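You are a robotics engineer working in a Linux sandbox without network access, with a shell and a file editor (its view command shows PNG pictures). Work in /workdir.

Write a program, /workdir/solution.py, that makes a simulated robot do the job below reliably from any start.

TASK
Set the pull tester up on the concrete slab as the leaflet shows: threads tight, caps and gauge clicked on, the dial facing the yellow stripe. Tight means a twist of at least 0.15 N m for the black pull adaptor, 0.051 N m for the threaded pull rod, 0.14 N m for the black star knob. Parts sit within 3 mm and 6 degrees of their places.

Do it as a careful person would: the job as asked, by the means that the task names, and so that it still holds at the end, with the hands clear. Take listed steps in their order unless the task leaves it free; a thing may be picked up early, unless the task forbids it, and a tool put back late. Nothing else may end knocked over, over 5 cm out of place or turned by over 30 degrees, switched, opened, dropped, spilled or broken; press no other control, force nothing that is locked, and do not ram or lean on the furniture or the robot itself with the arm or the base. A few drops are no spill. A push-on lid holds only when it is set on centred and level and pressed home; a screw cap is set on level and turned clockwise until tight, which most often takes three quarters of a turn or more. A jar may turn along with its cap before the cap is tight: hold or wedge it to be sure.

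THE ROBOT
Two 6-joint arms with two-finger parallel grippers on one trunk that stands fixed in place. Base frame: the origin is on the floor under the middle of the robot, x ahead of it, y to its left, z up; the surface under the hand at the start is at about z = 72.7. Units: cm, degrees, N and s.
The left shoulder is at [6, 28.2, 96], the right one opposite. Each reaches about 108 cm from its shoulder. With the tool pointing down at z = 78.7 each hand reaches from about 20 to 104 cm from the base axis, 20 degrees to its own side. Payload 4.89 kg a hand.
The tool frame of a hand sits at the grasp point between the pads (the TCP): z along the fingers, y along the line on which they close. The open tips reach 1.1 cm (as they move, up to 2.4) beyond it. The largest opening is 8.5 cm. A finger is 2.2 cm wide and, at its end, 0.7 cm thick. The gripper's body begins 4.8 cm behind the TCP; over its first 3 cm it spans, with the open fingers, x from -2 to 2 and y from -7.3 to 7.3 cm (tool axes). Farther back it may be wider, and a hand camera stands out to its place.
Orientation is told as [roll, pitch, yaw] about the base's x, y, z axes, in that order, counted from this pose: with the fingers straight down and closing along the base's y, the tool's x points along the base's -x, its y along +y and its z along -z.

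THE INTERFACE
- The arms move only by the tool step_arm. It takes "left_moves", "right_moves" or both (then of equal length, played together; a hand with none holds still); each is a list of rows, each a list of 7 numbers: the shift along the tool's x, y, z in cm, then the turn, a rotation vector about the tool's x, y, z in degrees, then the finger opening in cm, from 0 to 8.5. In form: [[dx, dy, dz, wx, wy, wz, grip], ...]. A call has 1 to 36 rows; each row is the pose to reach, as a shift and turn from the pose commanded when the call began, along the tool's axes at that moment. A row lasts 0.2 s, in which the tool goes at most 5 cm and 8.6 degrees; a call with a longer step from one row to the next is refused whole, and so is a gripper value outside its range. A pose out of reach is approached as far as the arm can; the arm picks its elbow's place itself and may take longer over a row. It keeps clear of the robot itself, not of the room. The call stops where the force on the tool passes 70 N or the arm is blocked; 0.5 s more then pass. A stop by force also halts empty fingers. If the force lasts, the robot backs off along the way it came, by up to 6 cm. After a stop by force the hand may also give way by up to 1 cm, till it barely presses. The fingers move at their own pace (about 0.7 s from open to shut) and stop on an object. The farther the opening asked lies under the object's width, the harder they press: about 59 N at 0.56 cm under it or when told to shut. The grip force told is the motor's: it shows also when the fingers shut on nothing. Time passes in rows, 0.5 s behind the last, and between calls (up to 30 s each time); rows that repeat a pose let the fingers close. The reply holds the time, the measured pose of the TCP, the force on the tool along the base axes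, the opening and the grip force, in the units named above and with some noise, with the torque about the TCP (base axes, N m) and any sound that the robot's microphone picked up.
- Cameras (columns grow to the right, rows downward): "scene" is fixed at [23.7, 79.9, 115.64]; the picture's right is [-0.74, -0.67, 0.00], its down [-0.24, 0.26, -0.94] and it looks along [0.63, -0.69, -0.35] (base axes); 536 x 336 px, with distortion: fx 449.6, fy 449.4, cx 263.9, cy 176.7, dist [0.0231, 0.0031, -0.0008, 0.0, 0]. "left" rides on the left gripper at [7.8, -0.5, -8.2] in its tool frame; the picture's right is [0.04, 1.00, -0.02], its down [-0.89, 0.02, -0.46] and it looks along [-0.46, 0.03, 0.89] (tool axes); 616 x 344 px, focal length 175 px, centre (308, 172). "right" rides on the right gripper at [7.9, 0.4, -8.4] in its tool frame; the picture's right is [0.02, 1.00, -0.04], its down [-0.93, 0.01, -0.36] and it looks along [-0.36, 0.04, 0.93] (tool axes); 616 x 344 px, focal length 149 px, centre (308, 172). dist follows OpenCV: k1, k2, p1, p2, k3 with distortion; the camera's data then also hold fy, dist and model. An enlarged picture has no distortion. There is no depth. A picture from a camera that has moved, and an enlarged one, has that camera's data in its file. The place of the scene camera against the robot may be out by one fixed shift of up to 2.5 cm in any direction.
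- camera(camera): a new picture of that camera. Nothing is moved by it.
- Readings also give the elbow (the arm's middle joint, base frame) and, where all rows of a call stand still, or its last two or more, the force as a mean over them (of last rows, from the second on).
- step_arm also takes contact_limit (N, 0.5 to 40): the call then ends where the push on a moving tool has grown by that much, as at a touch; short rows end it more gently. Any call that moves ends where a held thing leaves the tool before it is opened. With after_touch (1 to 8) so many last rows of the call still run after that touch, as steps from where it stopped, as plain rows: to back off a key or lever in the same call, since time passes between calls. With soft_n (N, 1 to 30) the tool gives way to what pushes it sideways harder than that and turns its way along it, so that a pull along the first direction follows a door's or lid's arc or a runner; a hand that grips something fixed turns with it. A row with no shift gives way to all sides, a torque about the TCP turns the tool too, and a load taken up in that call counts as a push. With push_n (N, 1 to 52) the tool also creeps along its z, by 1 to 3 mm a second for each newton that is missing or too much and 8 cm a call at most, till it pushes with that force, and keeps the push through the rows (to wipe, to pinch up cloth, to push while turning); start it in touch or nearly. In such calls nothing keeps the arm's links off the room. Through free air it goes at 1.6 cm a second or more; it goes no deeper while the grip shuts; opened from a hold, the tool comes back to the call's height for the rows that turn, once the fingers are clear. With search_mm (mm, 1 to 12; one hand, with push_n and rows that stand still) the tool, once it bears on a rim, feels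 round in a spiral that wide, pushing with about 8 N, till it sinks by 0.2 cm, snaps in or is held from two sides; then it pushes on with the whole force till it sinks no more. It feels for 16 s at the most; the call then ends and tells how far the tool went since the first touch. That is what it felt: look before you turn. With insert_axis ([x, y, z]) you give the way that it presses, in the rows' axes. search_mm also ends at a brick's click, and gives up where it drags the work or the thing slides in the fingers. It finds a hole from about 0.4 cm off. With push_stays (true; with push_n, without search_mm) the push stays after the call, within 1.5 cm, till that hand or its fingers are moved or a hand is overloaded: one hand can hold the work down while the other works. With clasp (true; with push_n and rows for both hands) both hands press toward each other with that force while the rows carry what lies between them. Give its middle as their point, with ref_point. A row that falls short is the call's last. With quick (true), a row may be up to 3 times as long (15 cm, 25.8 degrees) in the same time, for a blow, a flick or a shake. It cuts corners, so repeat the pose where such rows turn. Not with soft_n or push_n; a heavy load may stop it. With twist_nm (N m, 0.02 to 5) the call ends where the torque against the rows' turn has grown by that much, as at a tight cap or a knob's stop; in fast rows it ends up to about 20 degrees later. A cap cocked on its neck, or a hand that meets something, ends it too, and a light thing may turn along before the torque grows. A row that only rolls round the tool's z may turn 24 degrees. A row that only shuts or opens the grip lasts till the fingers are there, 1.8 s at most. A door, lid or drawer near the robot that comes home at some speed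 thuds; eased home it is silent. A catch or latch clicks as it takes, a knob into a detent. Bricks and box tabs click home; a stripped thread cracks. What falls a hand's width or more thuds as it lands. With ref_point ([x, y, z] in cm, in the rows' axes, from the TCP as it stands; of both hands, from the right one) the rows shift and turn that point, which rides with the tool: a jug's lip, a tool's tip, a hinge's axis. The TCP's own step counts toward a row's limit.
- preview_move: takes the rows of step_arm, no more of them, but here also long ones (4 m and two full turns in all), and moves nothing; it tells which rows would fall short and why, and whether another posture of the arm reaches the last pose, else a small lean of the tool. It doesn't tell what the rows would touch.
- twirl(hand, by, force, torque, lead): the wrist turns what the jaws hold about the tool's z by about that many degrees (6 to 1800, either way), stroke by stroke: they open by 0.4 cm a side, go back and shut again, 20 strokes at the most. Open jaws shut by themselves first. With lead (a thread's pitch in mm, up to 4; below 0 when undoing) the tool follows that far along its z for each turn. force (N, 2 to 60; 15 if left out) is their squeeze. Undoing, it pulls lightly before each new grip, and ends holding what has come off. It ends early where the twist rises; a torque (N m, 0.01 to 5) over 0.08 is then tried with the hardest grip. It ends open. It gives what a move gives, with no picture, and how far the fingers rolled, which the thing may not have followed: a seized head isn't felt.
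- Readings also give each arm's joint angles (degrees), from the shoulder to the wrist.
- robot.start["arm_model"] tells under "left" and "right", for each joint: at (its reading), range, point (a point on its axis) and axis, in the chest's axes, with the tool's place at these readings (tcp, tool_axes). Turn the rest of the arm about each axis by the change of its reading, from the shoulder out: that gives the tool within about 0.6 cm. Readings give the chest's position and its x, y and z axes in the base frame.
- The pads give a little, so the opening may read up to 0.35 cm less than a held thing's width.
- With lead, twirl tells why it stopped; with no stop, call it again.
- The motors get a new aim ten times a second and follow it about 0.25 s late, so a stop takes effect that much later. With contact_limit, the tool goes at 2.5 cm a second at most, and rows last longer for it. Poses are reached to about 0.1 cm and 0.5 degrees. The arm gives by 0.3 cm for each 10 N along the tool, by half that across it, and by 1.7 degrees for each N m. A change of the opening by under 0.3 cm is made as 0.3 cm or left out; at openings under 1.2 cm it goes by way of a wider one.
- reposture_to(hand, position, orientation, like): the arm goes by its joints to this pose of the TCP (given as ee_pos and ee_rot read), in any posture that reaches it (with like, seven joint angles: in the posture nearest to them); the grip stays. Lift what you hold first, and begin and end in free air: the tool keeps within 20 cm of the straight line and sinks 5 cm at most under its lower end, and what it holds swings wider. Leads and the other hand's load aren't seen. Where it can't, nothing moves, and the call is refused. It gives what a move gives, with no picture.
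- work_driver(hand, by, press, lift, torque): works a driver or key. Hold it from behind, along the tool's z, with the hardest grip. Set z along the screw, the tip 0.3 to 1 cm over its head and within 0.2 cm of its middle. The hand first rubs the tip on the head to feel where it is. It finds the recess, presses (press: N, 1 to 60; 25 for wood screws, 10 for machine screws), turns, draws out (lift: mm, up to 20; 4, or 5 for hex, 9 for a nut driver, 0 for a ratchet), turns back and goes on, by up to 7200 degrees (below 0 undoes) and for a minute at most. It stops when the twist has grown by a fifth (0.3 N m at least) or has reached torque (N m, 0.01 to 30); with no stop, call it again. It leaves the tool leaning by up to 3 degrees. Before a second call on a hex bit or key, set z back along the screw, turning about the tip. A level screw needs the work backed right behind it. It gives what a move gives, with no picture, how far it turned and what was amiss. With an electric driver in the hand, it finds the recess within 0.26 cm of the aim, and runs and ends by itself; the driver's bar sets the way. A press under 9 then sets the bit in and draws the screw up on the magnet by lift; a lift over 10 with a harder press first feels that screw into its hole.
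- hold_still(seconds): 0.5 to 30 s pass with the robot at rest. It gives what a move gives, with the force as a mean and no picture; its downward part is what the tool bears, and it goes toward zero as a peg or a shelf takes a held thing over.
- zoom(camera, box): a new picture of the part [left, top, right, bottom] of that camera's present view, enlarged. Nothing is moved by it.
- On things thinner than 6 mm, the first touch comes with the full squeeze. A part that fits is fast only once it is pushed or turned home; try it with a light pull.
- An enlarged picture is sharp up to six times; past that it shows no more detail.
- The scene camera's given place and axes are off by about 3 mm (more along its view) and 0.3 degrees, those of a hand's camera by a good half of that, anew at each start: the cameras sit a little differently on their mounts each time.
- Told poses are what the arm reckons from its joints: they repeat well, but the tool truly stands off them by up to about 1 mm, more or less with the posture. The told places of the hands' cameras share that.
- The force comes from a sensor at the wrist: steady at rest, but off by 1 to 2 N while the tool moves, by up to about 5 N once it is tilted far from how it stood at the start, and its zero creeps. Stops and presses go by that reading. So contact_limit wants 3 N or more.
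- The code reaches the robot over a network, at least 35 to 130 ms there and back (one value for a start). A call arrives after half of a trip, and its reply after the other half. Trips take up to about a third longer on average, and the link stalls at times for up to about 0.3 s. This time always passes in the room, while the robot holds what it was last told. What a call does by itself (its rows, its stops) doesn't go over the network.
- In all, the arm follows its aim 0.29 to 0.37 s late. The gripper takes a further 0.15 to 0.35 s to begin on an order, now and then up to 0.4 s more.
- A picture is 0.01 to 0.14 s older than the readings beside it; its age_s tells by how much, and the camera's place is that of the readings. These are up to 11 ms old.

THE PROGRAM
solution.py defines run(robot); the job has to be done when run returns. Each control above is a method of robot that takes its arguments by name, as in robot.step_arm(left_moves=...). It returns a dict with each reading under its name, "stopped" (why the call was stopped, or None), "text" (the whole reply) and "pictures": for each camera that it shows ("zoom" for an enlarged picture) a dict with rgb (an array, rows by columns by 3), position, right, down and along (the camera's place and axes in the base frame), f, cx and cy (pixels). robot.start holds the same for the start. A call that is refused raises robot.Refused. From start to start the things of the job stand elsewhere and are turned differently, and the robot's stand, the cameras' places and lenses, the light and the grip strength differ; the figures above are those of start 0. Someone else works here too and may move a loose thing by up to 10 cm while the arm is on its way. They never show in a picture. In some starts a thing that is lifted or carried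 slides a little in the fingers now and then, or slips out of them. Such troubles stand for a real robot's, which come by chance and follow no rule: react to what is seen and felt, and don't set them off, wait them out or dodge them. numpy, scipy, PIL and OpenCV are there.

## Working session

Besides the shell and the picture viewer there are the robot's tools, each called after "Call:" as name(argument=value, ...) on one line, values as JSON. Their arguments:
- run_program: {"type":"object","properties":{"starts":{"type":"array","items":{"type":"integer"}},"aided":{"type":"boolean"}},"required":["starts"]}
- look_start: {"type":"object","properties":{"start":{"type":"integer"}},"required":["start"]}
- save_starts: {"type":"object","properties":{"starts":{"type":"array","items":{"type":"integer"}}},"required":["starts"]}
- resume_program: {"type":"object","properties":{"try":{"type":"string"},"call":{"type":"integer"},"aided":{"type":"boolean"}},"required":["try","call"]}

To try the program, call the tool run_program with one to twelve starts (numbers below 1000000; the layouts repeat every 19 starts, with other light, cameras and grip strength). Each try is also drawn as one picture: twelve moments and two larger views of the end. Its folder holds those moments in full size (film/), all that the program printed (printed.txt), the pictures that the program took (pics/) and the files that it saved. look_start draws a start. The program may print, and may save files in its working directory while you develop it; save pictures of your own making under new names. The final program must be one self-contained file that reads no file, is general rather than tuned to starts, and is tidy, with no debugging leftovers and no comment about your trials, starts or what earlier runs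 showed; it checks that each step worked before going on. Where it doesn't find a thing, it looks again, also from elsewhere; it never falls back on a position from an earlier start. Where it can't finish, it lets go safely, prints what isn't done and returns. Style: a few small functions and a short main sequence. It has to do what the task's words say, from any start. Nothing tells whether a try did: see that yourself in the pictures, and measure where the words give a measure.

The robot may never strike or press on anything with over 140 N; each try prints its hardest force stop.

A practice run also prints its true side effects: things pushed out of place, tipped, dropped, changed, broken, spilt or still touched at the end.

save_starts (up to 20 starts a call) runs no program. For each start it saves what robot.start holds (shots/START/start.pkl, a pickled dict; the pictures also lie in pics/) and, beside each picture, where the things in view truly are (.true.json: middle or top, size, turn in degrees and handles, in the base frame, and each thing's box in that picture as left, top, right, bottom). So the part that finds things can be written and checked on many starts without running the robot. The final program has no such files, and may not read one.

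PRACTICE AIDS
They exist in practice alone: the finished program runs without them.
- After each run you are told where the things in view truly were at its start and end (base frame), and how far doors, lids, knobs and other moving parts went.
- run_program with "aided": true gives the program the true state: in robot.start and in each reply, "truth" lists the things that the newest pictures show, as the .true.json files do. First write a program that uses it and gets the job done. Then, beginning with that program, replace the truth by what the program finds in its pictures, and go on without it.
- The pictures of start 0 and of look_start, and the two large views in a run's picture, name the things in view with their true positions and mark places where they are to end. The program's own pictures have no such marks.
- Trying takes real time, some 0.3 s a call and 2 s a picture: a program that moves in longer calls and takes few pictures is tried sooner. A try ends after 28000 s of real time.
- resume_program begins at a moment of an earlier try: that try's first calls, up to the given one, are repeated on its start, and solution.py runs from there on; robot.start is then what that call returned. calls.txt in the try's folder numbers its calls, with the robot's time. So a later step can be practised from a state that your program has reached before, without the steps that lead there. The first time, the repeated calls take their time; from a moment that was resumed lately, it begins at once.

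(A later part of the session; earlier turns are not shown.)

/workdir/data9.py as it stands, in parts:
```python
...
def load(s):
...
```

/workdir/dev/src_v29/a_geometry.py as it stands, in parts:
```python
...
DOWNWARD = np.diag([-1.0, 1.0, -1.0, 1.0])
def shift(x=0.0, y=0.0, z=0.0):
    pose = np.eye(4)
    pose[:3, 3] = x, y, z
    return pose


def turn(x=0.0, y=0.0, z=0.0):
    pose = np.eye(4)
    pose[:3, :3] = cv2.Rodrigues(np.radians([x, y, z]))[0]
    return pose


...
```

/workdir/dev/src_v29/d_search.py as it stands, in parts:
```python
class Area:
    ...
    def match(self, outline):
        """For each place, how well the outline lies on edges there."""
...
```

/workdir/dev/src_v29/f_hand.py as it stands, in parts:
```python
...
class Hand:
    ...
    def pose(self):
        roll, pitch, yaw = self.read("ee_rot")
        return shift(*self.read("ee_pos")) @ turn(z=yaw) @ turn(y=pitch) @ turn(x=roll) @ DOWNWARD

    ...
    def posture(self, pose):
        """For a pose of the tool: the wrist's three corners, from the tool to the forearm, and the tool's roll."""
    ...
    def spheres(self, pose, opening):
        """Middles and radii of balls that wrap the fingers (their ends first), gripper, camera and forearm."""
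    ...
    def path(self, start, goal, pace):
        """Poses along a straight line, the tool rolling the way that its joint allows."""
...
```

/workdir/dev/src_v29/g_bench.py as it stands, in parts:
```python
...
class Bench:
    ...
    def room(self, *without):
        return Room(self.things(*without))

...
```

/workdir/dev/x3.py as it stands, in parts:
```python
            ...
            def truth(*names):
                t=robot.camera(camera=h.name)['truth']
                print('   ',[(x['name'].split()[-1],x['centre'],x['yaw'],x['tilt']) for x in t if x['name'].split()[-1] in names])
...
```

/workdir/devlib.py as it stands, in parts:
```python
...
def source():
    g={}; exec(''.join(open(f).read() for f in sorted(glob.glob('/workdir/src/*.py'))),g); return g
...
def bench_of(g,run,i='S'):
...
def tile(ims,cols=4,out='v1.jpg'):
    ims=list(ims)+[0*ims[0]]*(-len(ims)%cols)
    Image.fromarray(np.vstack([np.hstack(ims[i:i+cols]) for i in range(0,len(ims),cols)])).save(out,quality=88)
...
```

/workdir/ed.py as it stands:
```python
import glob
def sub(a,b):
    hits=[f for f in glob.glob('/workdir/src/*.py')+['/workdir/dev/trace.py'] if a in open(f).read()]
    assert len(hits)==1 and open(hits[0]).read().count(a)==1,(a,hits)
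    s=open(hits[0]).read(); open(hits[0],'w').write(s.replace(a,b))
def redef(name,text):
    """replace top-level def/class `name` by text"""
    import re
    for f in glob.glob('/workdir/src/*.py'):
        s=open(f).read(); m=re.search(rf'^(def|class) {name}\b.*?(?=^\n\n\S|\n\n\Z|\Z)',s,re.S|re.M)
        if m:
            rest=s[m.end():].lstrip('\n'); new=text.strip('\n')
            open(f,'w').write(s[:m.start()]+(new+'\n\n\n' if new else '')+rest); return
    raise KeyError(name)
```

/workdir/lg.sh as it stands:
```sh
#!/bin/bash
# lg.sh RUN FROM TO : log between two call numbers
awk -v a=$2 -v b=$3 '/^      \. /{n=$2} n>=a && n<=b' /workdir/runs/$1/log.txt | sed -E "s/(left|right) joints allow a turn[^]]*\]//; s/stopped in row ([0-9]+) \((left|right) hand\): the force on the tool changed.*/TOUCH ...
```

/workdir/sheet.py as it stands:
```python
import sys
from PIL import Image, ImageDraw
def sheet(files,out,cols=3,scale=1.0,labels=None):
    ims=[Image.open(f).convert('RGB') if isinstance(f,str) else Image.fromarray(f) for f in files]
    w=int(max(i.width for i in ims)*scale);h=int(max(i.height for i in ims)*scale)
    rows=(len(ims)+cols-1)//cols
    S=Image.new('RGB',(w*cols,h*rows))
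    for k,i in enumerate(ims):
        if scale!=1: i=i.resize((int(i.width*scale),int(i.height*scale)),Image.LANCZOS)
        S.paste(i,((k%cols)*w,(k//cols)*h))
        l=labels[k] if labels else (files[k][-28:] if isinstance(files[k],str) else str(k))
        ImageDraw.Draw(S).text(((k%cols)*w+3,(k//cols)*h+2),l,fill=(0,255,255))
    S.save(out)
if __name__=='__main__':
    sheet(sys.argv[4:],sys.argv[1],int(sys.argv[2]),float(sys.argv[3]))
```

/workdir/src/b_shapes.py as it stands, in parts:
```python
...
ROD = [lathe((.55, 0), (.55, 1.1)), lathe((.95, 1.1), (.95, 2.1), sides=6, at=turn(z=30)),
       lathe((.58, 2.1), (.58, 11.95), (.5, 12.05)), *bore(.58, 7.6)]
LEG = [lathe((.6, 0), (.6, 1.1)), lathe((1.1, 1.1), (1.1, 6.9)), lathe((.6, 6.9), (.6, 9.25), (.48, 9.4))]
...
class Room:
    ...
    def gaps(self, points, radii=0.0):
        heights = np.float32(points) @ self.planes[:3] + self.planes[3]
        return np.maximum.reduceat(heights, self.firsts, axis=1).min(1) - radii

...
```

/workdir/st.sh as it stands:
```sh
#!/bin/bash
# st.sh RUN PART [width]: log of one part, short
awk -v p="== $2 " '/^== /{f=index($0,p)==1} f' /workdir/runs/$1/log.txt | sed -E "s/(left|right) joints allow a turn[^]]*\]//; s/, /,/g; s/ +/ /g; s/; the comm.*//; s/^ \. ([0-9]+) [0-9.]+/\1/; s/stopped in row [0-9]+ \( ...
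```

View /workdir/runs/029_start37/film.png

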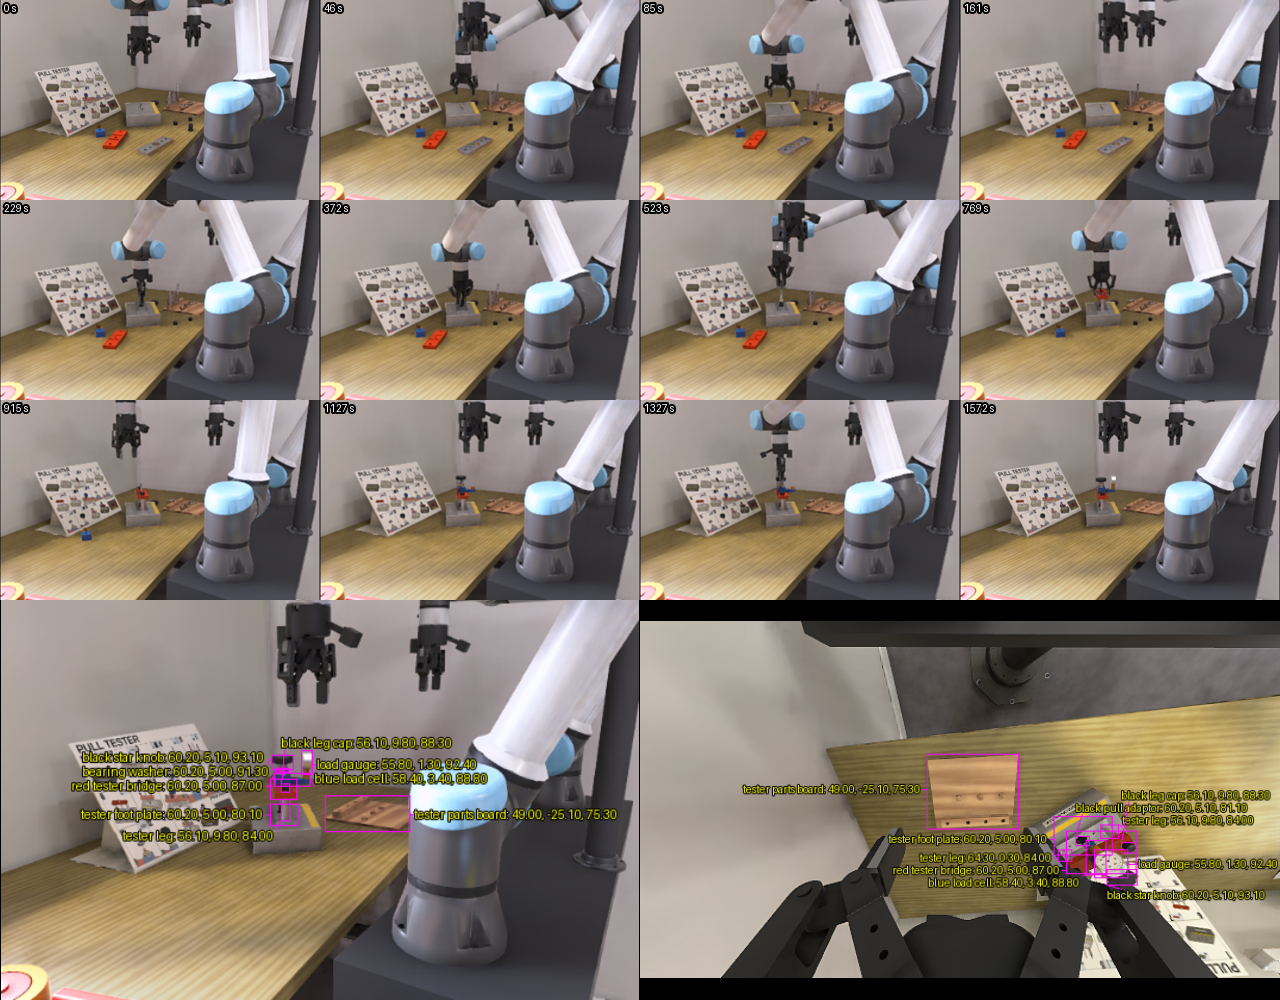

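```bash
cd /workdir && grep -n -B6 -A1 "arm was stopped on its way\.$" runs/029_start31/log.txt | sed -E "s/(left|right) joints allow a turn[^]]*\]//" | cut -c1-260 | head -50; echo; grep -n -B8 -A4 "70 N\|force on the tool passed\|backed off" runs/029_start37/log.txt | sed -E "s/(left|right) joints allow a turn[^]]*\]//" | cut -c1-250 | head -40
```

```text
384-  seek [396 t=873 cpu=7.9] cap [ 25.06 -47.24  72.3 ] yaw -2.7 tilt 0.0 err [-0.14 -0.04 -0.  ] true tilt 0
385-  plan_seating [396 t=873 cpu=1.0] cap right grasp [ 0.98 -0.69  2.56] pick [ 26.01 -47.97  74.86] yaw -37.7 tilt 35.0 put [47.38  9.42 90.32] yaw 42.4 tilt 35.0
386-      . 397 880.7 r  [50.06, 1.5, 106.9] [0.1, 0.1, 0.1] F [-0.4, 0.5, -0.6] T -0.02 g 8.53 0.0 
387-      . 398 882.0 r  [50.1, 1.43, 99.84] [0.1, 0.1, 0.1] F [-0.6, 0.9, -0.5] T -0.01 g 8.53 0.1 
388-  follow_slab [399 t=882 cpu=0.2] right q 0.69 moved [ 0.02 -0.14] -0.08 err [(([-0.01, -0.12]), (0.3))]
389-      . 400 885.9 r  [26.33, -46.97, 99.83] [1.0, 34.2, -37.0] F [-1.5, -0.4, -2.4] T -0.11 g 4.0 0.1  the right forearm leant on something, up to 44 N stops so far: 1 stopped in row 14 (right hand): the arm was blocked (forearm on something outside); the 
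390:The cap: the right arm was stopped on its way.
391-      . 401 887.7 r  [26.32, -46.96, 99.84] [1.0, 34.1, -37.0] F [-1.5, -0.2, -2.4] T -0.1 g 5.6 0.2  the right forearm leant on something, up to 6 N stops so far: 1
392-      . 402 889.2 r  [26.33, -46.95, 103.87] [1.0, 34.1, -37.0] F [-1.9, -0.3, -2.7] T -0.14 g 5.6 0.0  the right forearm leant on something, up to 27 N stops so far: 1
393-      . 403 890.4 r  [26.41, -47.01, 105.86] [0.9, 34.0, -37.0] F [-1.7, -1.3, -1.3] T -0.17 g 5.6 0.0  the right forearm leant on something, up to 45 N stops so far: 2 stopped in row 3 (right hand): the arm was blocked; the commanded pose is now the measu
394:The cap: the right arm was stopped on its way.
395-      . 404 892.1 r  [26.42, -47.01, 105.88] [0.9, 33.9, -37.0] F [-1.6, -1.1, -1.5] T -0.16 g 7.2 0.1  the right forearm leant on something, up to 5 N stops so far: 2
--
419-  seek [436 t=933 cpu=7.9] cap [ 25.07 -47.21  72.43] yaw -7.0 tilt 0.3 err [-0.13 -0.01  0.13] true tilt 0
420-  plan_seating [436 t=933 cpu=1.1] cap right grasp [ 1.04 -0.6   2.56] pick [ 26.03 -47.94  74.99] yaw -37.0 tilt 35.3 put [47.38  9.41 90.32] yaw 42.3 tilt 35.0
421-      . 437 940.2 r  [50.12, 1.43, 107.01] [0.0, 0.2, 0.0] F [-0.7, 0.5, -1.3] T -0.02 g 8.48 0.2  stops so far: 2
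422-      . 438 941.6 r  [50.18, 1.43, 99.86] [0.0, 0.2, 0.0] F [0.0, 1.1, -0.2] T -0.01 g 8.48 0.1  stops so far: 2
423-  follow_slab [439 t=942 cpu=0.2] right q 0.69 moved [ 0.02 -0.14] -0.03 err [(([-0.02, -0.12]), (0.3))]
424-      . 440 946.3 r  [26.56, -45.72, 99.71] [1.5, 34.4, -36.1] F [-1.8, -0.9, -1.4] T -0.17 g 3.88 0.1  the right forearm leant on something, up to 51 N stops so far: 3 stopped in row 14 (right hand): the arm was blocked (forearm on something outside); the
425:The cap: the right arm was stopped on its way.
426-      . 441 948.1 r  [26.55, -45.7, 99.71] [1.5, 34.4, -36.1] F [-2.0, -1.1, -1.6] T -0.17 g 5.47 0.1  stops so far: 3

97-      . 116 175.6 l {'contact_limit': 6} [35.71, 22.68, 76.11] [-0.3, -0.2, 85.0] F [0.7, -0.2, 0.4] T 0.02 g 6.66 0.1 
98-      . 117 178.1 l  [35.7, 22.68, 76.11] [-0.3, -0.2, 85.0] F [0.0, -0.7, 1.0] T 0.06 g 4.99 75.5 
99-      . 119 179.9 l  [35.65, 22.74, 78.63] [0.0, -0.1, 85.0] F [0.6, 0.3, -2.4] T -0.01 g 4.99 75.9 
100-      . 120 181.2 l  [35.59, 22.76, 85.16] [0.0, -0.1, 85.0] F [0.6, -0.3, -2.4] T 0.0 g 4.99 75.7 
101-      . 121 185.4 l  [55.98, 10.08, 85.13] [0.1, -0.3, -49.1] F [0.3, -0.2, -2.2] T 0.01 g 4.99 75.4 
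102-  sight_load [122 t=185 cpu=0.6] foot plate q [0.29 0.71 0.71] SLID [0.04 0.   0.35] [-0.    3.07  0.07] err [-0.09  0.1  -0.04] true tilt 3
103-      . 123 187.4 l  [55.89, 10.09, 83.6] [-0.4, -3.3, -49.0] F [0.2, 0.0, -1.5] T 0.03 g 4.99 75.6 
104-      . 124 189.1 l {'contact_limit': 3.5} [55.9, 10.1, 83.02] [-0.4, -3.3, -49.0] F [0.6, -0.7, -1.9] T 0.01 g 4.99 76.0  stopped in row 5 (left hand): the force on the tool changed by as much as was asked; the commanded p
105:      . 125 191.5 l {'contact_limit': 3.5} [55.89, 10.09, 81.81] [-0.3, -3.2, -49.0] F [0.7, -0.4, -1.5] T 0.01 g 4.99 76.1  stops so far: 1, the hardest at 70 N stopped in row 10 (left hand): the force on the tool passed its limit at 70 N (the r
106-  lower [125 t=192 cpu=0.0] True off [0.   0.03 0.15]
107:      . 126 193.6 l  [55.85, 10.05, 81.67] [0.0, -3.2, -49.0] F [0.0, -0.6, 0.0] T 0.02 g 6.66 0.1  stops so far: 1, the hardest at 70 N
108:      . 127 194.8 l  [55.87, 10.07, 84.19] [0.0, -3.2, -49.0] F [0.1, 0.0, -0.2] T 0.01 g 6.66 0.0  stops so far: 1, the hardest at 70 N
109-  follow_slab [128 t=195 cpu=0.1] left q 0.54 moved [-0.04  0.03] 0.30 err [(([-0.06,  0.05]), (0.2))]
110-  confirm [129 t=195 cpu=0.2] foot plate q 0.77 off [0.01 0.02 0.13] yaw 0.0 tilt 0.0 err [-0.03  0.06  0.05] true tilt 0 []
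111-== 1 adaptor call 129 t=194.8
112-  plan_seating [129 t=195 cpu=0.3] adaptor left grasp [0.   0.   3.81] pick [32.48  6.89 77.74] yaw -25.0 tilt 0.0 put [60.14  5.15 83.28] yaw -18.8 tilt 0.0
113:      . 130 196.5 l  [55.84, 10.06, 86.17] [0.0, -3.2, -49.0] F [0.4, -0.2, 0.1] T 0.0 g 6.66 0.0  stops so far: 1, the hardest at 70 N
114:      . 131 198.6 l  [32.51, 6.99, 86.23] [-0.1, 0.0, -25.3] F [0.4, -0.1, 0.0] T 0.01 g 3.36 0.1  stops so far: 1, the hardest at 70 N
115:      . 132 199.9 l  [32.46, 6.91, 80.46] [-0.1, 0.1, -24.9] F [0.5, -0.4, 0.6] T 0.02 g 3.36 0.0  stops so far: 1, the hardest at 70 N
116-  inspect [133 t=200 cpu=0.2] adaptor q [0.73 0.75 0.39] [32.54  6.93 73.92] yaw 68.1 tilt 0.0 err [ 0.04  0.03 -0.1 ] true tilt 0
117:      . 134 201.2 l  [32.56, 6.95, 80.45] [-0.2, 0.1, -21.9] F [0.2, -0.3, 0.2] T 0.0 g 3.36 0.2  stops so far: 1, the hardest at 70 N
118:      . 135 203.4 l {'contact_limit': 6} [32.55, 6.96, 77.76] [-0.1, 0.1, -22.0] F [0.5, 0.0, 0.2] T 0.03 g 3.36 0.1  stops so far: 1, the hardest at 70 N
119:      . 136 205.3 l  [32.55, 6.95, 77.77] [-0.1, 0.1, -22.0] F [0.5, -0.1, 0.4] T 0.04 g 1.76 76.9  stops so far: 1, the hardest at 70 N
120:      . 138 207.1 l  [32.53, 6.91, 80.35] [-0.1, 0.1, -21.9] F [0.9, -0.3, -0.5] T 0.0 g 1.76 76.7  stops so far: 1, the hardest at 70 N
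121:      . 139 208.4 l  [32.49, 6.93, 86.49] [-0.1, 0.1, -21.9] F [0.8, -0.3, -0.7] T 0.01 g 1.76 76.8  stops so far: 1, the hardest at 70 N
122:      . 140 210.7 l  [60.13, 5.13, 86.53] [0.3, 0.2, -18.8] F [0.5, 0.1, 0.0] T 0.01 g 1.76 76.4  stops so far: 1, the hardest at 70 N
123-  sight_load [141 t=211 cpu=0.5] adaptor q [0.7 0.7 0.7]  [0. 0. 0.] [ 0. -0.  0.] err [ 0.03  0.04 -0.14] true tilt 0
124:      . 142 212.5 l  [60.13, 5.15, 85.09] [-0.1, -0.1, -18.8] F [0.3, -0.4, 0.0] T 0.03 g 1.76 76.7  stops so far: 1, the hardest at 70 N
125:      . 143 214.5 l {'contact_limit': 3.5} [60.18, 5.12, 84.16] [-0.1, -0.2, -18.8] F [-0.2, -0.2, -0.6] T 0.01 g 1.76 76.4  stops so far: 1, the hardest at 70 N stopped in row 7 (left hand): the force on the tool changed by as much as was asked;
126-  lower [143 t=214 cpu=0.0] True off [ 0.04 -0.03  0.84]
127:      . 144 216.0 l  [60.16, 5.2, 84.26] [-0.1, -0.2, -18.8] F [0.8, -0.7, 0.1] T 0.02 g 2.72 0.1  stops so far: 1, the hardest at 70 N
128:      . 145 218.3 l  [60.14, 5.16, 84.26] [0.4, -0.1, 41.4] F [-0.1, -0.2, 0.0] T 0.02 g 2.75 0.1  stops so far: 1, the hardest at 70 N
129:      . 146 219.4 l  [60.21, 5.07, 84.14] [-0.1, 0.0, 41.3] F [0.2, 0.3, 0.5] T 0.02 g 2.75 0.1  stops so far: 1, the hardest at 70 N
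130:      . 147 221.1 l  [60.19, 5.09, 84.14] [-0.1, 0.0, 41.3] F [0.2, -0.1, 0.3] T 0.02 g 1.76 20.4  stops so far: 1, the hardest at 70 N
131:      . 148 228.9 l {'twist_nm': 0.14} [60.18, 5.14, 84.06] [-0.2, 0.1, -136.8] F [-1.9, 2.4, 0.6] T 0.04 g 1.76 19.7  stops so far: 1, the hardest at 70 N
132:      . 149 230.6 l  [60.18, 5.14, 84.06] [-0.2, 0.1, -136.8] F [0.4, -0.5, 0.1] T 0.01 g 2.72 0.0  stops so far: 1, the hardest at 70 N
133:      . 150 235.9 l  [60.2, 5.09, 84.05] [-0.3, -0.2, 43.3] F [0.4, -0.1, 0.0] T 0.02 g 2.72 0.2  stops so far: 1, the hardest at 70 N
134:      . 151 236.9 l  [60.16, 5.17, 84.06] [-0.2, 0.3, 43.2] F [0.7, -0.3, 0.3] T 0.01 g 2.72 0.1  stops so far: 1, the hardest at 70 N
135:      . 152 238.6 l  [60.17, 5.16, 84.07] [-0.1, 0.3, 43.2] F [0.9, -0.2, 0.3] T 0.01 g 1.76 20.9  stops so far: 1, the hardest at 70 N
136:      . 153 246.5 l {'twist_nm': 0.14} [60.16, 5.14, 83.99] [-0.1, 0.2, -134.5] F [0.7, -0.3, -0.4] T 0.02 g 1.76 20.7  stops so far: 1, the hardest at 70 N
```

```bash
cd /workdir && ./st.sh 029_start40 2 170 | tail -62 | grep -v "^[0-9]* [lr] \[" | head -50
```

```text
278 r tw0.06 [67.49,10.75,93.56] [-0.5,0.5,-70.5] F [-1.2,0.1,-0.6] T 0.06 g 1.26 21.4 
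283 r tw0.06 [67.46,10.73,93.57] [-0.1,0.1,93.4] F [0.2,0.0,-0.6] T -0.01 g 1.26 22.7 STOP
286 r tw0.14 [67.46,10.73,93.57] [-0.1,0.1,92.1] F [-0.1,0.2,-0.4] T 0.05 g 1.26 62.2 STOP
 tighten [286] True [-0.01 -0.02 0.05]
 follow_slab [289] right q 0.58 moved [-0.03 -0.04] -0.11 err [(([ 0.03,-0.13]),(0.3))]
 confirm !! it doesn't sit in its place [290] fits [0.54 0.56 0.4 ]
The pull rod: it doesn't sit in its place.
 follow_slab [303] left q 0.33 moved [-0.06 0.1 ] 0.06 err [(([-0.03,-0.03]),(0.4))]
 matches [314] pull rod px5 q 0.50 [67.4 10.77 81.64] yaw -100.0 tilt 0.0 err [-0. -0.03 -0.19] true tilt 0
 matches [326] pull rod px5 q 0.47 [67.41 10.76 81.64] yaw 21.6 tilt 0.0 err [ 0.01 -0.04 -0.19] true tilt 0
 seek [326] pull rod [67.41 10.76 81.64] yaw 21.6 tilt 0.0 err [ 0.01 -0.04 -0.19] true tilt 0
 follow_slab [329] left q 0.52 moved [ 0.02 -0.01] -0.09 err [(([-0. ,-0.03]),(0.3))]
331 l cl6 [67.37,10.76,94.26] [0.0,-0.1,-13.7] F [-0.1,0.3,0.0] T 0.01 g 2.85 0.1 
336 l tw0.06 [67.4,10.75,94.29] [0.0,-0.1,46.4] F [0.0,0.5,0.1] T -0.06 g 1.26 22.6 STOP
339 l tw0.13 [67.41,10.75,94.29] [0.0,-0.1,43.0] F [-0.1,0.3,-0.3] T 0.05 g 1.26 61.7 STOP
 tighten [339] True [-0.04 -0.01 0.05]
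 follow_slab [342] left q 0.52 moved [-0.01 -0.02] -0.07 err [(([-0.02,-0.05]),(0.2))]
 confirm [343] pull rod q 0.58 off [0. 0.01 0.25] yaw -0.8 tilt 0.0 err [-0.01 -0.05 0.06] true tilt 0 []
```

```bash
cd /workdir && grep -h "confirm \[" runs/029_*/log.txt | sed -E 's/.*\] ([a-z ]+) q ([0-9.]+) off \[ *([-0-9.]+) +([-0-9.]+) +([-0-9.]+) *\].*err \[ *([-0-9.]+) +([-0-9.]+) +([-0-9.]+) *\].*/\1,\2,\5,\8/' | python3 -c "
import sys,collections,numpy as np
D=collections.defaultdict(list)
for l in sys.stdin:
    n,*v=l.strip().split(',')
    try: D[n].append(list(map(float,v)))
    except: print(l)
for n,v in D.items():
    v=np.array(v)
    if v.size: print(n,len(v),'q',v[:,0].min(),np.median(v[:,0]),'z',v[:,1].min(),np.median(v[:,1]),v[:,1].max(),'err',np.median(v[:,2]))
"; python3 - <<'E'
import pickle,glob
for f in sorted(glob.glob('/workdir/runs/029_*/truth.pkl')):
    T=pickle.load(open(f,'rb')); s=T['slab'][0]['size'][0]/24
    print(round(s,3),[round(x/s,2) for x in T['rod'][0]['size']],[round(x/s,2) for x in T['leg'][0]['size']],[round((x-T['slab'][0]['foot_top_z'][0])/s,2) for x in T['rod'][0]['foot_top_z']])
E
grep -h "measure_slab" runs/029_*/log.txt | sed -E 's/mount.*true//' | cut -c1-170; grep "^      . 125 " runs/029_start37/log.txt;  grep "^      . 400 " runs/029_start31/log.txt; grep -n "125\|124" runs/029_start37/calls.txt | head -4
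```

```text
foot plate 10 q 0.62 0.74 z 0.06 0.1 0.16 err 0.060000000000000005
adaptor 10 q 0.59 0.7 z -0.07 -0.02 0.07 err -0.07
pull rod 10 q 0.46 0.59 z 0.12 0.21 0.3 err 0.055
leg 20 q 0.62 0.715 z -0.07 0.045 0.13 err -0.02
bridge 10 q 0.5 0.6 z -0.04 0.005 0.04 err -0.065
cap 20 q 0.47 0.75 z -0.04 0.135 0.18 err 0.065
load cell 10 q 0.63 0.695 z -0.08 0.04 0.13 err -0.005
washer 20 q 0.5 0.62 z -0.04 0.095 0.16 err -0.01
ball cage 10 q 0.43 0.67 z -0.11 0.045 0.13 err -0.07500000000000001
star knob 10 q 0.63 0.725 z -0.03 0.065 0.14 err -0.01
gauge 10 q 0.65 0.745 z -0.11 0.02 0.21 err 0.030000000000000002
0.971 [1.85, 2.16, 12.15] [2.16, 2.16, 9.37] [1.65, 13.8]
1.079 [1.95, 2.22, 12.14] [2.22, 2.22, 9.45] [1.58, 13.81]
1.062 [1.88, 2.16, 12.14] [2.16, 2.16, 9.41] [1.6, 13.74]
1.037 [1.93, 2.22, 12.14] [2.22, 2.22, 9.35] [1.54, 13.69]
0.929 [1.94, 2.15, 12.16] [2.15, 2.15, 9.36] [1.61, 13.78]
0.925 [1.95, 2.16, 12.22] [2.16, 2.16, 9.41] [1.62, 13.73]
1.025 [1.85, 2.15, 12.2] [2.24, 2.24, 9.37] [1.56, 13.76]
1.075 [1.86, 2.23, 12.19] [2.23, 2.23, 9.4] [1.58, 13.77]
0.938 [1.92, 2.24, 12.16] [2.24, 2.24, 9.39] [1.6, 13.76]
0.929 [1.94, 2.15, 12.16] [2.15, 2.15, 9.36] [1.61, 13.78]
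  measure_slab [54 t=68 cpu=0.8] right [71.58  0.05 78.81] yaw -126.0 tilt 0.0 size 0.9670  [([71.6, 0.0, 76.7], -126.0, 0.9708, 78.83)]
  measure_slab [71 t=100 cpu=0.8] left [71.54  0.06 78.84] yaw -125.9 tilt 0.0 size 0.9679  [([71.6, 0.0, 76.7], -126.0, 0.9708, 78.83)]
  measure_slab [51 t=66 cpu=0.8] right [84.15  6.09 79.16] yaw -75.7 tilt 0.0 size 1.0749  [([84.2, 6.0, 76.7], -76.0, 1.0792, 79.07)]
  measure_slab [68 t=99 cpu=0.8] left [84.17  5.96 79.  ] yaw -76.0 tilt 0.0 size 1.0779  [([84.2, 6.0, 76.7], -76.0, 1.0792, 79.07)]
  measure_slab [50 t=66 cpu=0.7] right [46.21  1.3  78.68] yaw -92.6 tilt 0.0 size 1.0570  [([46.2, 1.4, 76.4], -93.0, 1.0625, 78.67)]
  measure_slab [67 t=98 cpu=0.8] left [46.2   1.39 78.66] yaw -92.6 tilt 0.0 size 1.0599  [([46.2, 1.4, 76.4], -93.0, 1.0625, 78.67)]
  measure_slab [53 t=71 cpu=0.8] right [75.16 -3.44 79.4 ] yaw -92.9 tilt 0.0 size 1.0323  [([75.1, -3.5, 77.1], -93.0, 1.0375, 79.42)]
  measure_slab [70 t=104 cpu=0.8] left [75.08 -3.5  79.32] yaw -93.1 tilt 0.0 size 1.0331  [([75.1, -3.5, 77.1], -93.0, 1.0375, 79.42)]
  measure_slab [53 t=71 cpu=0.8] right [62.4  11.29 77.85] yaw -132.0 tilt 0.0 size 0.9270  [([62.4, 11.3, 75.8], -132.0, 0.9292, 77.88)]
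  measure_slab [70 t=104 cpu=0.8] left [62.42 11.3  77.82] yaw -131.9 tilt 0.0 size 0.9244  [([62.4, 11.3, 75.8], -132.0, 0.9292, 77.88)]
  measure_slab [49 t=59 cpu=0.8] right [60.24  5.08 79.52] yaw -48.9 tilt 0.0 size 0.9236  [([60.2, 5.1, 77.5], -49.0, 0.925, 79.55)]
  measure_slab [66 t=90 cpu=0.8] left [60.2   5.13 79.47] yaw -49.1 tilt 0.0 size 0.9255  [([60.2, 5.1, 77.5], -49.0, 0.925, 79.55)]
  measure_slab [51 t=66 cpu=0.9] right [85.07  8.38 78.87] yaw -84.6 tilt 0.0 size 1.0197  [([85.1, 8.4, 76.6], -84.0, 1.025, 78.85)]
  measure_slab [68 t=98 cpu=0.8] left [85.05  8.41 78.79] yaw -84.5 tilt 0.0 size 1.0208  [([85.1, 8.4, 76.6], -84.0, 1.025, 78.85)]
  measure_slab [51 t=67 cpu=0.8] right [67.47 10.73 79.39] yaw -64.7 tilt 0.0 size 1.0726  [([67.4, 10.8, 77.1], -65.0, 1.075, 79.45)]
  measure_slab [68 t=99 cpu=0.8] left [67.41 10.76 79.39] yaw -64.7 tilt 0.0 size 1.0733  [([67.4, 10.8, 77.1], -65.0, 1.075, 79.45)]
  measure_slab [50 t=64 cpu=0.8] right [59.39  8.21 78.19] yaw -54.7 tilt 0.0 size 0.9324  [([59.4, 8.1, 76.1], -55.0, 0.9375, 78.12)]
  measure_slab [67 t=96 cpu=0.8] left [59.47  8.14 78.16] yaw -54.6 tilt 0.0 size 0.9339  [([59.4, 8.1, 76.1], -55.0, 0.9375, 78.12)]
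  measure_slab [50 t=66 cpu=0.8] right [69.21  9.18 78.7 ] yaw -111.8 tilt 0.0 size 0.9276  [([69.2, 9.1, 76.7], -112.0, 0.9292, 78.67)]
  measure_slab [67 t=99 cpu=0.8] left [69.23  9.19 78.68] yaw -111.7 tilt 0.0 size 0.9279  [([69.2, 9.1, 76.7], -112.0, 0.9292, 78.67)]
      . 125 191.5 l {'contact_limit': 3.5} [55.89, 10.09, 81.81] [-0.3, -3.2, -49.0] F [0.7, -0.4, -1.5] T 0.01 g 4.99 76.1 left joints allow a turn about the tool's z of: [140.0, -200.0] stops so far: 1, the hardest at 70 N stopped in row 10 (left hand): the force on the tool passed its limit at 70 N (the readings are from
      . 400 885.9 r  [26.33, -46.97, 99.83] [1.0, 34.2, -37.0] F [-1.5, -0.4, -2.4] T -0.11 g 4.0 0.1 right joints allow a turn about the tool's z of: [180.0, -160.0] the right forearm leant on something, up to 44 N stops so far: 1 stopped in row 14 (right hand): the arm was blocked (forearm on something outside); the commanded po
99:99 124.0 s step_arm
100:100 125.1 s step_arm
101:101 125.2 s zoom
124:124 189.1 s step_arm
```

View /workdir/runs/029_start31/film.png

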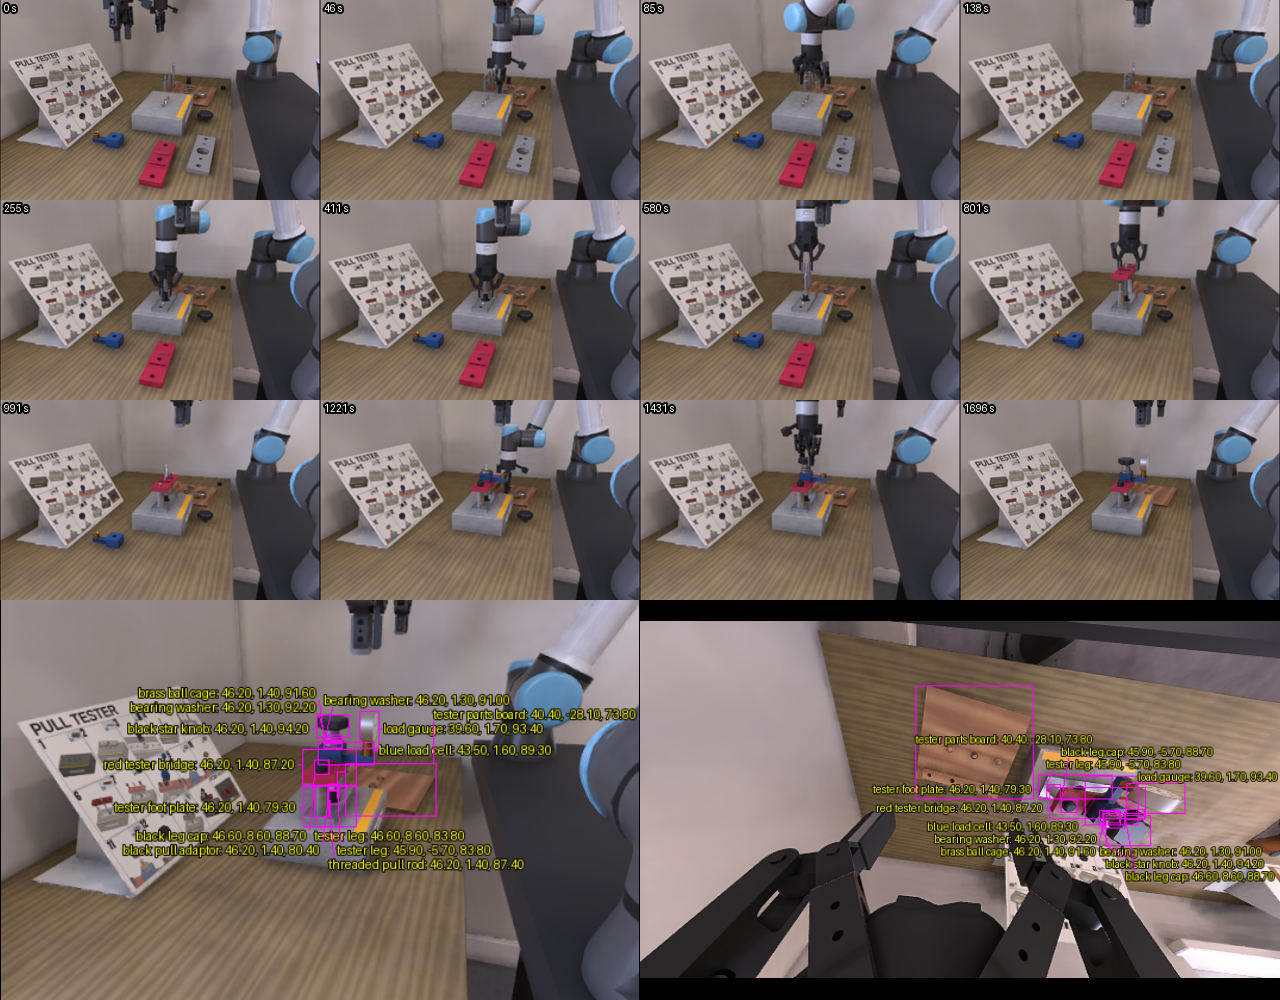

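```bash
cd /workdir && python3 - <<'E'
from ed import *
sub("(.58, 11.95), (.5, 12.05))","(.58, 12.05), (.5, 12.15))")
from devlib import *
g=source(); globals().update({k:v for k,v in g.items() if k[0]!='_'})
b=bench_of(g,'029_start31'); h=b.hands[1]
print([t.pose[:3,3] for t in b.fixtures])
for p,r in (([26.33,-46.97,99.83],[1,34.2,-37]),([26.41,-47.01,105.86],[.9,34,-37]),([26.56, -45.72, 99.71],[1.5, 34.4, -36.1]),([26.01,-47.97,74.86],[0,35,-37.7])):
    P=shift(*p)@turn(z=r[2])@turn(y=r[1])@turn(x=r[0])@DOWNWARD
    m,rad=h.spheres(P,4); print(h.posture(P)[0],m[-1], b.room().gaps(m,rad).min())
E
grep -n "plan_" runs/029_start31/log.txt | grep cap | cut -c1-220; ./lg.sh 029_start31 441 480 150 | grep -v "matches" | tail -22
```

```text
[array([46.195,  1.387, 78.659]), array([ 0.   ,  0.   , 72.308]), array([ 40.309, -28.201,  72.308]), array([69.668,  9.388, 72.16 ]), array([178.291,   0.   ,   0.   ]), array([  60.  , -166.75,    0.  ])]
[[ 36.938 -55.492 119.842]
 [ 31.256 -49.448 125.427]
 [ 21.566 -58.558 125.427]] [ -4.34  -31.001 135.728] 2.891715240478516
[[ 36.987 -55.457 125.92 ]
 [ 31.28  -49.409 131.476]
 [ 21.608 -58.538 131.476]] [ -5.172 -30.162 135.26 ] 2.9117576599121096
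[[ 37.23  -54.285 119.671]
 [ 31.369 -48.46  125.303]
 [ 21.994 -57.894 125.303]] [ -4.822 -31.246 135.667] 3.55577392578125
[[ 36.993 -56.458  94.683]
 [ 31.472 -50.349 100.358]
 [ 21.604 -59.267 100.358]] [ 12.776 -49.498 137.281] 0.22175903320312496
348:  plan_seating [353 t=811 cpu=1.4] cap right grasp [1.37 0.5  2.59] pick [ 24.9  -41.1   74.89] yaw -0.8 tilt 40.0 put [47.55  9.54 90.35] yaw 42.3 tilt 40.0
385:  plan_seating [396 t=873 cpu=1.0] cap right grasp [ 0.98 -0.69  2.56] pick [ 26.01 -47.97  74.86] yaw -37.7 tilt 35.0 put [47.38  9.42 90.32] yaw 42.4 tilt 35.0
420:  plan_seating [436 t=933 cpu=1.1] cap right grasp [ 1.04 -0.6   2.56] pick [ 26.03 -47.94  74.99] yaw -37.0 tilt 35.3 put [47.38  9.41 90.32] yaw 42.3 tilt 35.0
456:  plan_seating [478 t=995 cpu=1.0] cap right grasp [-0.6  -0.86  2.66] pick [ 25.96 -47.81  75.11] yaw -38.9 tilt 31.0 put [47.27  9.32 90.42] yaw 42.3 tilt 30.0
494:  plan_seating [514 t=1052 cpu=0.4] cap right grasp [0.   0.   2.51] pick [58.1  -7.35 74.81] yaw 178.6 tilt 0.0 put [45.86 -5.85 90.28] yaw 42.3 tilt 0.0
454 965.6 l  [43.21,8.3,106.98] [0.0,0.0,-0.3] F [0.8,0.4,-0.5] T -0.01 g 8.53 0.0  stops so far: 3
  follow_slab [455 t=966 cpu=1.3] left q 0.27 moved [-0.02  0.15] 0.03 err [(([-0.04, 0.02]),(0.3))]
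456 968.2 l  [43.21,8.31,109.94] [0.0,0.0,-0.3] F [-0.1,0.5,-1.0] T -0.04 g 8.53 0.0  stops so far: 3
457 970.2 l  [37.01,29.01,109.93] [0.0,0.0,-0.3] F [0.8,-0.2,-0.6] T -0.01 g 8.53 0.1  stops so far: 3
458 972.2 r  [33.88,-48.11,109.99] [1.7,7.7,0.2] F [-0.2,1.0,-1.8] T 0.0 g 8.48 0.1  stops so far: 3
459 973.5 r  [33.91,-48.11,106.99] [1.7,7.8,0.2] F [-0.6,0.4,-0.8] T -0.01 g 8.48 0.0  stops so far: 3
461 975.2 r  [46.01,-47.27,106.94] [-0.1,0.1,0.1] F [-0.5,0.4,-0.8] T -0.01 g 8.48 0.1  stops so far: 3
463 977.1 r  [45.99,-33.23,107.01] [-0.2,0.0,0.1] F [0.0,0.1,-0.5] T -0.02 g 8.48 0.0  stops so far: 3
465 978.9 r  [33.3,-32.06,107.0] [-2.1,6.5,0.0] F [-0.4,0.4,-1.1] T -0.01 g 8.48 0.1  stops so far: 3
466 980.1 r  [33.31,-32.05,107.0] [-2.1,6.6,0.0] F [-0.3,0.5,-1.2] T -0.01 g 8.48 0.0  stops so far: 3
468 986.0 r  [33.87,-48.07,107.04] [1.7,7.9,0.0] F [-0.6,1.2,-1.2] T 0.0 g 8.48 0.1  stops so far: 3
470 987.7 r  [46.01,-47.28,107.05] [-0.3,0.1,-0.1] F [-1.0,0.5,-1.5] T -0.02 g 8.48 0.1  stops so far: 3
471 988.9 r  [46.0,-47.3,107.06] [-0.3,0.0,-0.1] F [-1.0,0.6,-1.6] T -0.03 g 8.48 0.0  stops so far: 3
473 990.8 r  [46.02,-33.24,107.05] [-0.1,0.1,-0.2] F [-0.9,0.4,-1.5] T -0.03 g 8.48 0.0  stops so far: 3
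474 992.0 r  [46.02,-33.26,107.06] [0.0,0.1,-0.2] F [-0.9,0.5,-1.5] T -0.02 g 8.48 0.1  stops so far: 3
476 993.7 r  [33.25,-32.12,107.0] [-2.2,6.4,-0.3] F [0.2,0.1,-1.2] T -0.02 g 8.48 0.0  stops so far: 3
477 994.9 r  [33.27,-32.11,107.0] [-2.2,6.5,-0.3] F [0.1,0.2,-1.2] T -0.02 g 8.48 0.0  stops so far: 3
  seek [478 t=995 cpu=8.0] cap [ 25.01 -47.28  72.47] yaw 88.0 tilt 3.3 err [-0.15 -0.04  0.17] true tilt 0
  plan_seating [478 t=995 cpu=1.0] cap right grasp [-0.6  -0.86  2.66] pick [ 25.96 -47.81  75.11] yaw -38.9 tilt 31.0 put [47.27  9.32 90.42] yaw 42.
479 1002.5 r  [50.07,1.46,106.97] [0.0,-0.1,0.2] F [-0.5,-0.3,-0.9] T -0.03 g 8.48 0.1  stops so far: 3
480 1003.9 r  [50.09,1.52,99.84] [0.0,-0.1,0.2] F [0.3,1.0,-0.5] T -0.01 g 8.48 0.1  stops so far: 3
  follow_slab [481 t=1004 cpu=0.2] right q 0.70 moved [ 0.05 -0.15] -0.05 err [(([ 0.01,-0.13]),(0.3))]
```

```bash
cd /workdir && cat > t34.py <<'E'
from devlib import *
import re
g=source(); globals().update({k:v for k,v in g.items() if k[0]!='_'})
b=bench_of(g,'029_start31'); out=[]
for f in sorted(glob.glob('runs/02[0-9]_*/log.txt')):
    for l in open(f):
        m=re.match(r'      \. (\d+) [\d.]+ ([lr]) .*?\[([-\d., ]+)\] \[([-\d., ]+)\] F',l)
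        if m:
            p,r=eval(m[3]),eval(m[4])
            if p[0]<40 or 'leant' in l:
                h=b.hands[m[2]=='r']; P=shift(*p)@turn(z=r[2])@turn(y=r[1])@turn(x=r[0])@DOWNWARD
                out.append((h.spheres(P,4)[0][-1].round(1).tolist(),f[5:-8],m[1],m[2],p,r,re.findall(r'the \w+ (\w+ leant on[^N]*N)',l)))
out.sort()
for o in out[:14]: print(o)
print('leant:')
for o in out[14:]:
    if o[-1]: print(o)
print([ (h.spheres(h.home,4)[0][-1]) for h in b.hands]); print(np.histogram([o[0][0] for o in out],np.arange(-6,8))[0])
E
python3 t34.py
```

```text
([-18.2, -43.8, 130.9], '022_start11', '89', 'r', (28.82, -27.68, 110.12), (-1.8, 2.2, -0.2), [])
([-18.2, -43.7, 130.9], '021_start11', '97', 'r', (28.84, -27.72, 107.01), (-1.7, 2.6, -0.3), [])
([-18.2, -43.7, 130.9], '027_start11', '94', 'r', (28.75, -27.73, 109.91), (-1.7, 2.4, -0.1), [])
([-18.2, -43.7, 130.9], '027_start11', '95', 'r', (28.83, -27.71, 106.99), (-1.7, 2.5, -0.1), [])
([-18.2, 40.0, 130.9], '026_start12', '70', 'l', (31.09, 31.06, 106.9), (0.6, 1.9, 0.0), [])
([-18.1, -43.7, 130.9], '021_start11', '96', 'r', (28.84, -27.74, 109.94), (-1.7, 2.4, -0.3), [])
([-18.1, 40.2, 131.0], '020_start12', '71', 'l', (31.16, 30.97, 107.03), (0.9, 1.9, -0.1), [])
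([-18.1, 40.2, 131.0], '022_start12', '68', 'l', (31.14, 30.99, 106.98), (0.8, 2.0, -0.1), [])
([-18.0, -43.8, 131.0], '022_start11', '90', 'r', (28.85, -27.68, 107.04), (-2.0, 2.7, -0.2), [])
([-18.0, 38.5, 130.9], '022_start11', '141', 'l', (32.32, 32.6, 107.01), (0.3, 0.6, -0.2), [])
([-18.0, 38.5, 130.9], '022_start11', '142', 'l', (32.36, 32.6, 107.01), (0.3, 0.7, -0.3), [])
([-17.9, 44.1, 131.1], '022_start11', '133', 'l', (29.96, 26.46, 106.99), (-0.1, 0.0, 0.3), [])
([-17.7, 38.5, 131.1], '026_start18', '155', 'l', (32.91, 32.54, 106.94), (0.0, 0.0, 0.1), [])
([-17.2, -35.7, 131.0], '020_start12', '95', 'r', (32.15, -36.12, 106.98), (-0.8, 3.7, 0.0), [])
leant:
([-5.3, -30.0, 135.2], '029_start31', '405', 'r', (26.41, -47.01, 109.86), (0.9, 33.9, -37.0), ['forearm leant on something, up to 10 N'])
([-5.2, -30.2, 135.3], '029_start31', '403', 'r', (26.41, -47.01, 105.86), (0.9, 34.0, -37.0), ['forearm leant on something, up to 45 N'])
([-5.2, -30.1, 135.2], '029_start31', '404', 'r', (26.42, -47.01, 105.88), (0.9, 33.9, -37.0), ['forearm leant on something, up to 5 N'])
([-5.0, -30.3, 135.3], '029_start31', '402', 'r', (26.33, -46.95, 103.87), (1.0, 34.1, -37.0), ['forearm leant on something, up to 27 N'])
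([-4.8, -31.2, 135.7], '029_start31', '440', 'r', (26.56, -45.72, 99.71), (1.5, 34.4, -36.1), ['forearm leant on something, up to 51 N'])
([-4.4, -30.9, 135.7], '029_start31', '401', 'r', (26.32, -46.96, 99.84), (1.0, 34.1, -37.0), ['forearm leant on something, up to 6 N'])
([-4.3, -31.0, 135.7], '029_start31', '400', 'r', (26.33, -46.97, 99.83), (1.0, 34.2, -37.0), ['forearm leant on something, up to 44 N'])
[array([-12.326,  41.822, 134.345]), array([-12.326, -41.822, 134.345])]
[ 18  24   1  13  12  15  65 226  22  38  14  16  22]
```

```bash
cd /workdir && cat >> t34.py <<'E'
print('inward')
seen=set()
for o in out:
    k=(round(o[0][0]/2),round(o[0][1]/2))
    if abs(o[0][1])<37.5 and o[0][0]<8 and k not in seen: seen.add(k); print(o)
E
python3 t34.py | sed -n '/inward/,$p'; python3 -c "
from PIL import Image
im=Image.open('/workdir/shots/18/pics/000_scene.png') if __import__('os').path.exists('/workdir/shots/18/pics/000_scene.png') else None
print(im)
"; ls runs/029_start37/film runs/029_start31/film | head -40
```

```text
inward
([-17.2, -35.7, 131.0], '020_start12', '95', 'r', (32.15, -36.12, 106.98), (-0.8, 3.7, 0.0), [])
([-17.1, 35.4, 131.1], '026_start18', '164', 'l', (33.74, 36.2, 106.99), (0.2, 0.4, 0.0), [])
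([-17.0, -35.7, 131.2], '022_start12', '92', 'r', (32.2, -36.09, 109.81), (-0.7, 3.8, 0.1), [])
([-16.8, 35.5, 131.3], '026_start18', '165', 'l', (33.75, 36.19, 107.0), (0.1, 0.9, -0.5), [])
([-15.8, 33.8, 131.6], '027_start11', '72', 'l', (31.62, 38.94, 107.02), (0.7, 7.8, -0.1), [])
([-14.5, 34.0, 132.4], '027_start11', '570', 'l', (36.24, 39.49, 107.06), (0.1, -0.2, 0.0), [])
([-11.9, 34.5, 133.8], '027_start11', '562', 'l', (38.47, 41.13, 106.93), (-0.1, 0.1, 0.0), [])
([-10.1, -29.9, 133.4], '029_start31', '458', 'r', (33.88, -48.11, 109.99), (1.7, 7.7, 0.2), [])
([-10.0, -37.1, 135.1], '027_start11', '452', 'r', (34.7, -36.67, 109.79), (-0.2, 14.9, -19.3), [])
([-9.7, 30.5, 133.8], '028_start22', '1402', 'l', (36.21, 48.41, 106.96), (-0.9, 3.7, 0.0), [])
([-9.4, -32.4, 134.4], '022_start12', '162', 'r', (39.32, -47.17, 109.99), (0.0, 0.1, 0.0), [])
([-8.2, -36.4, 135.7], '029_start31', '364', 'r', (24.94, -41.01, 109.98), (0.1, 39.9, -0.7), [])
([-7.3, 29.0, 134.2], '027_start11', '578', 'l', (36.7, 53.63, 106.94), (-0.4, 0.9, 0.0), [])
([-6.7, -37.0, 136.3], '029_start31', '359', 'r', (24.82, -41.08, 99.84), (0.2, 39.9, -0.6), [])
([-6.3, -34.7, 136.0], '027_start1', '508', 'r', (38.74, -46.0, 97.41), (0.2, 5.2, -26.1), [])
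([-5.9, 30.3, 135.1], '027_start11', '568', 'l', (38.48, 55.09, 106.95), (0.0, -0.2, 0.0), [])
([-5.8, -30.2, 135.1], '029_start31', '443', 'r', (26.55, -45.73, 110.01), (1.5, 34.3, -36.1), [])
([-5.0, -30.3, 135.3], '029_start31', '402', 'r', (26.33, -46.95, 103.87), (1.0, 34.1, -37.0), ['forearm leant on something, up to 27 N'])
([-4.8, -31.2, 135.7], '029_start31', '440', 'r', (26.56, -45.72, 99.71), (1.5, 34.4, -36.1), ['forearm leant on something, up to 51 N'])
([-4.4, -36.0, 136.8], '021_start1', '451', 'r', (38.78, -45.89, 97.32), (0.0, 9.9, -25.7), [])
<PIL.PngImagePlugin.PngImageFile image mode=RGB size=536x336 at 0x7F0D5A8696A0>
runs/029_start31/film:
00_0s.png
01_46s.png
02_85s.png
03_138s.png
04_255s.png
05_411s.png
06_580s.png
07_801s.png
08_991s.png
09_1221s.png
10_1431s.png
11_1696s.png

runs/029_start37/film:
00_0s.png
01_46s.png
02_85s.png
03_161s.png
04_229s.png
05_372s.png
06_523s.png
07_769s.png
08_915s.png
09_1127s.png
10_1327s.png
11_1572s.png
```

```bash
cd /workdir && python3 - <<'E'
from devlib import *
ims=[cv2.resize(np.array(Image.open(f'shots/{s}/pics/000_{c}.png').convert('RGB')),(616,344)) for s in (31,12) for c in ('scene','right')]
tile(ims,2)
E
```

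```text
(no output)
```

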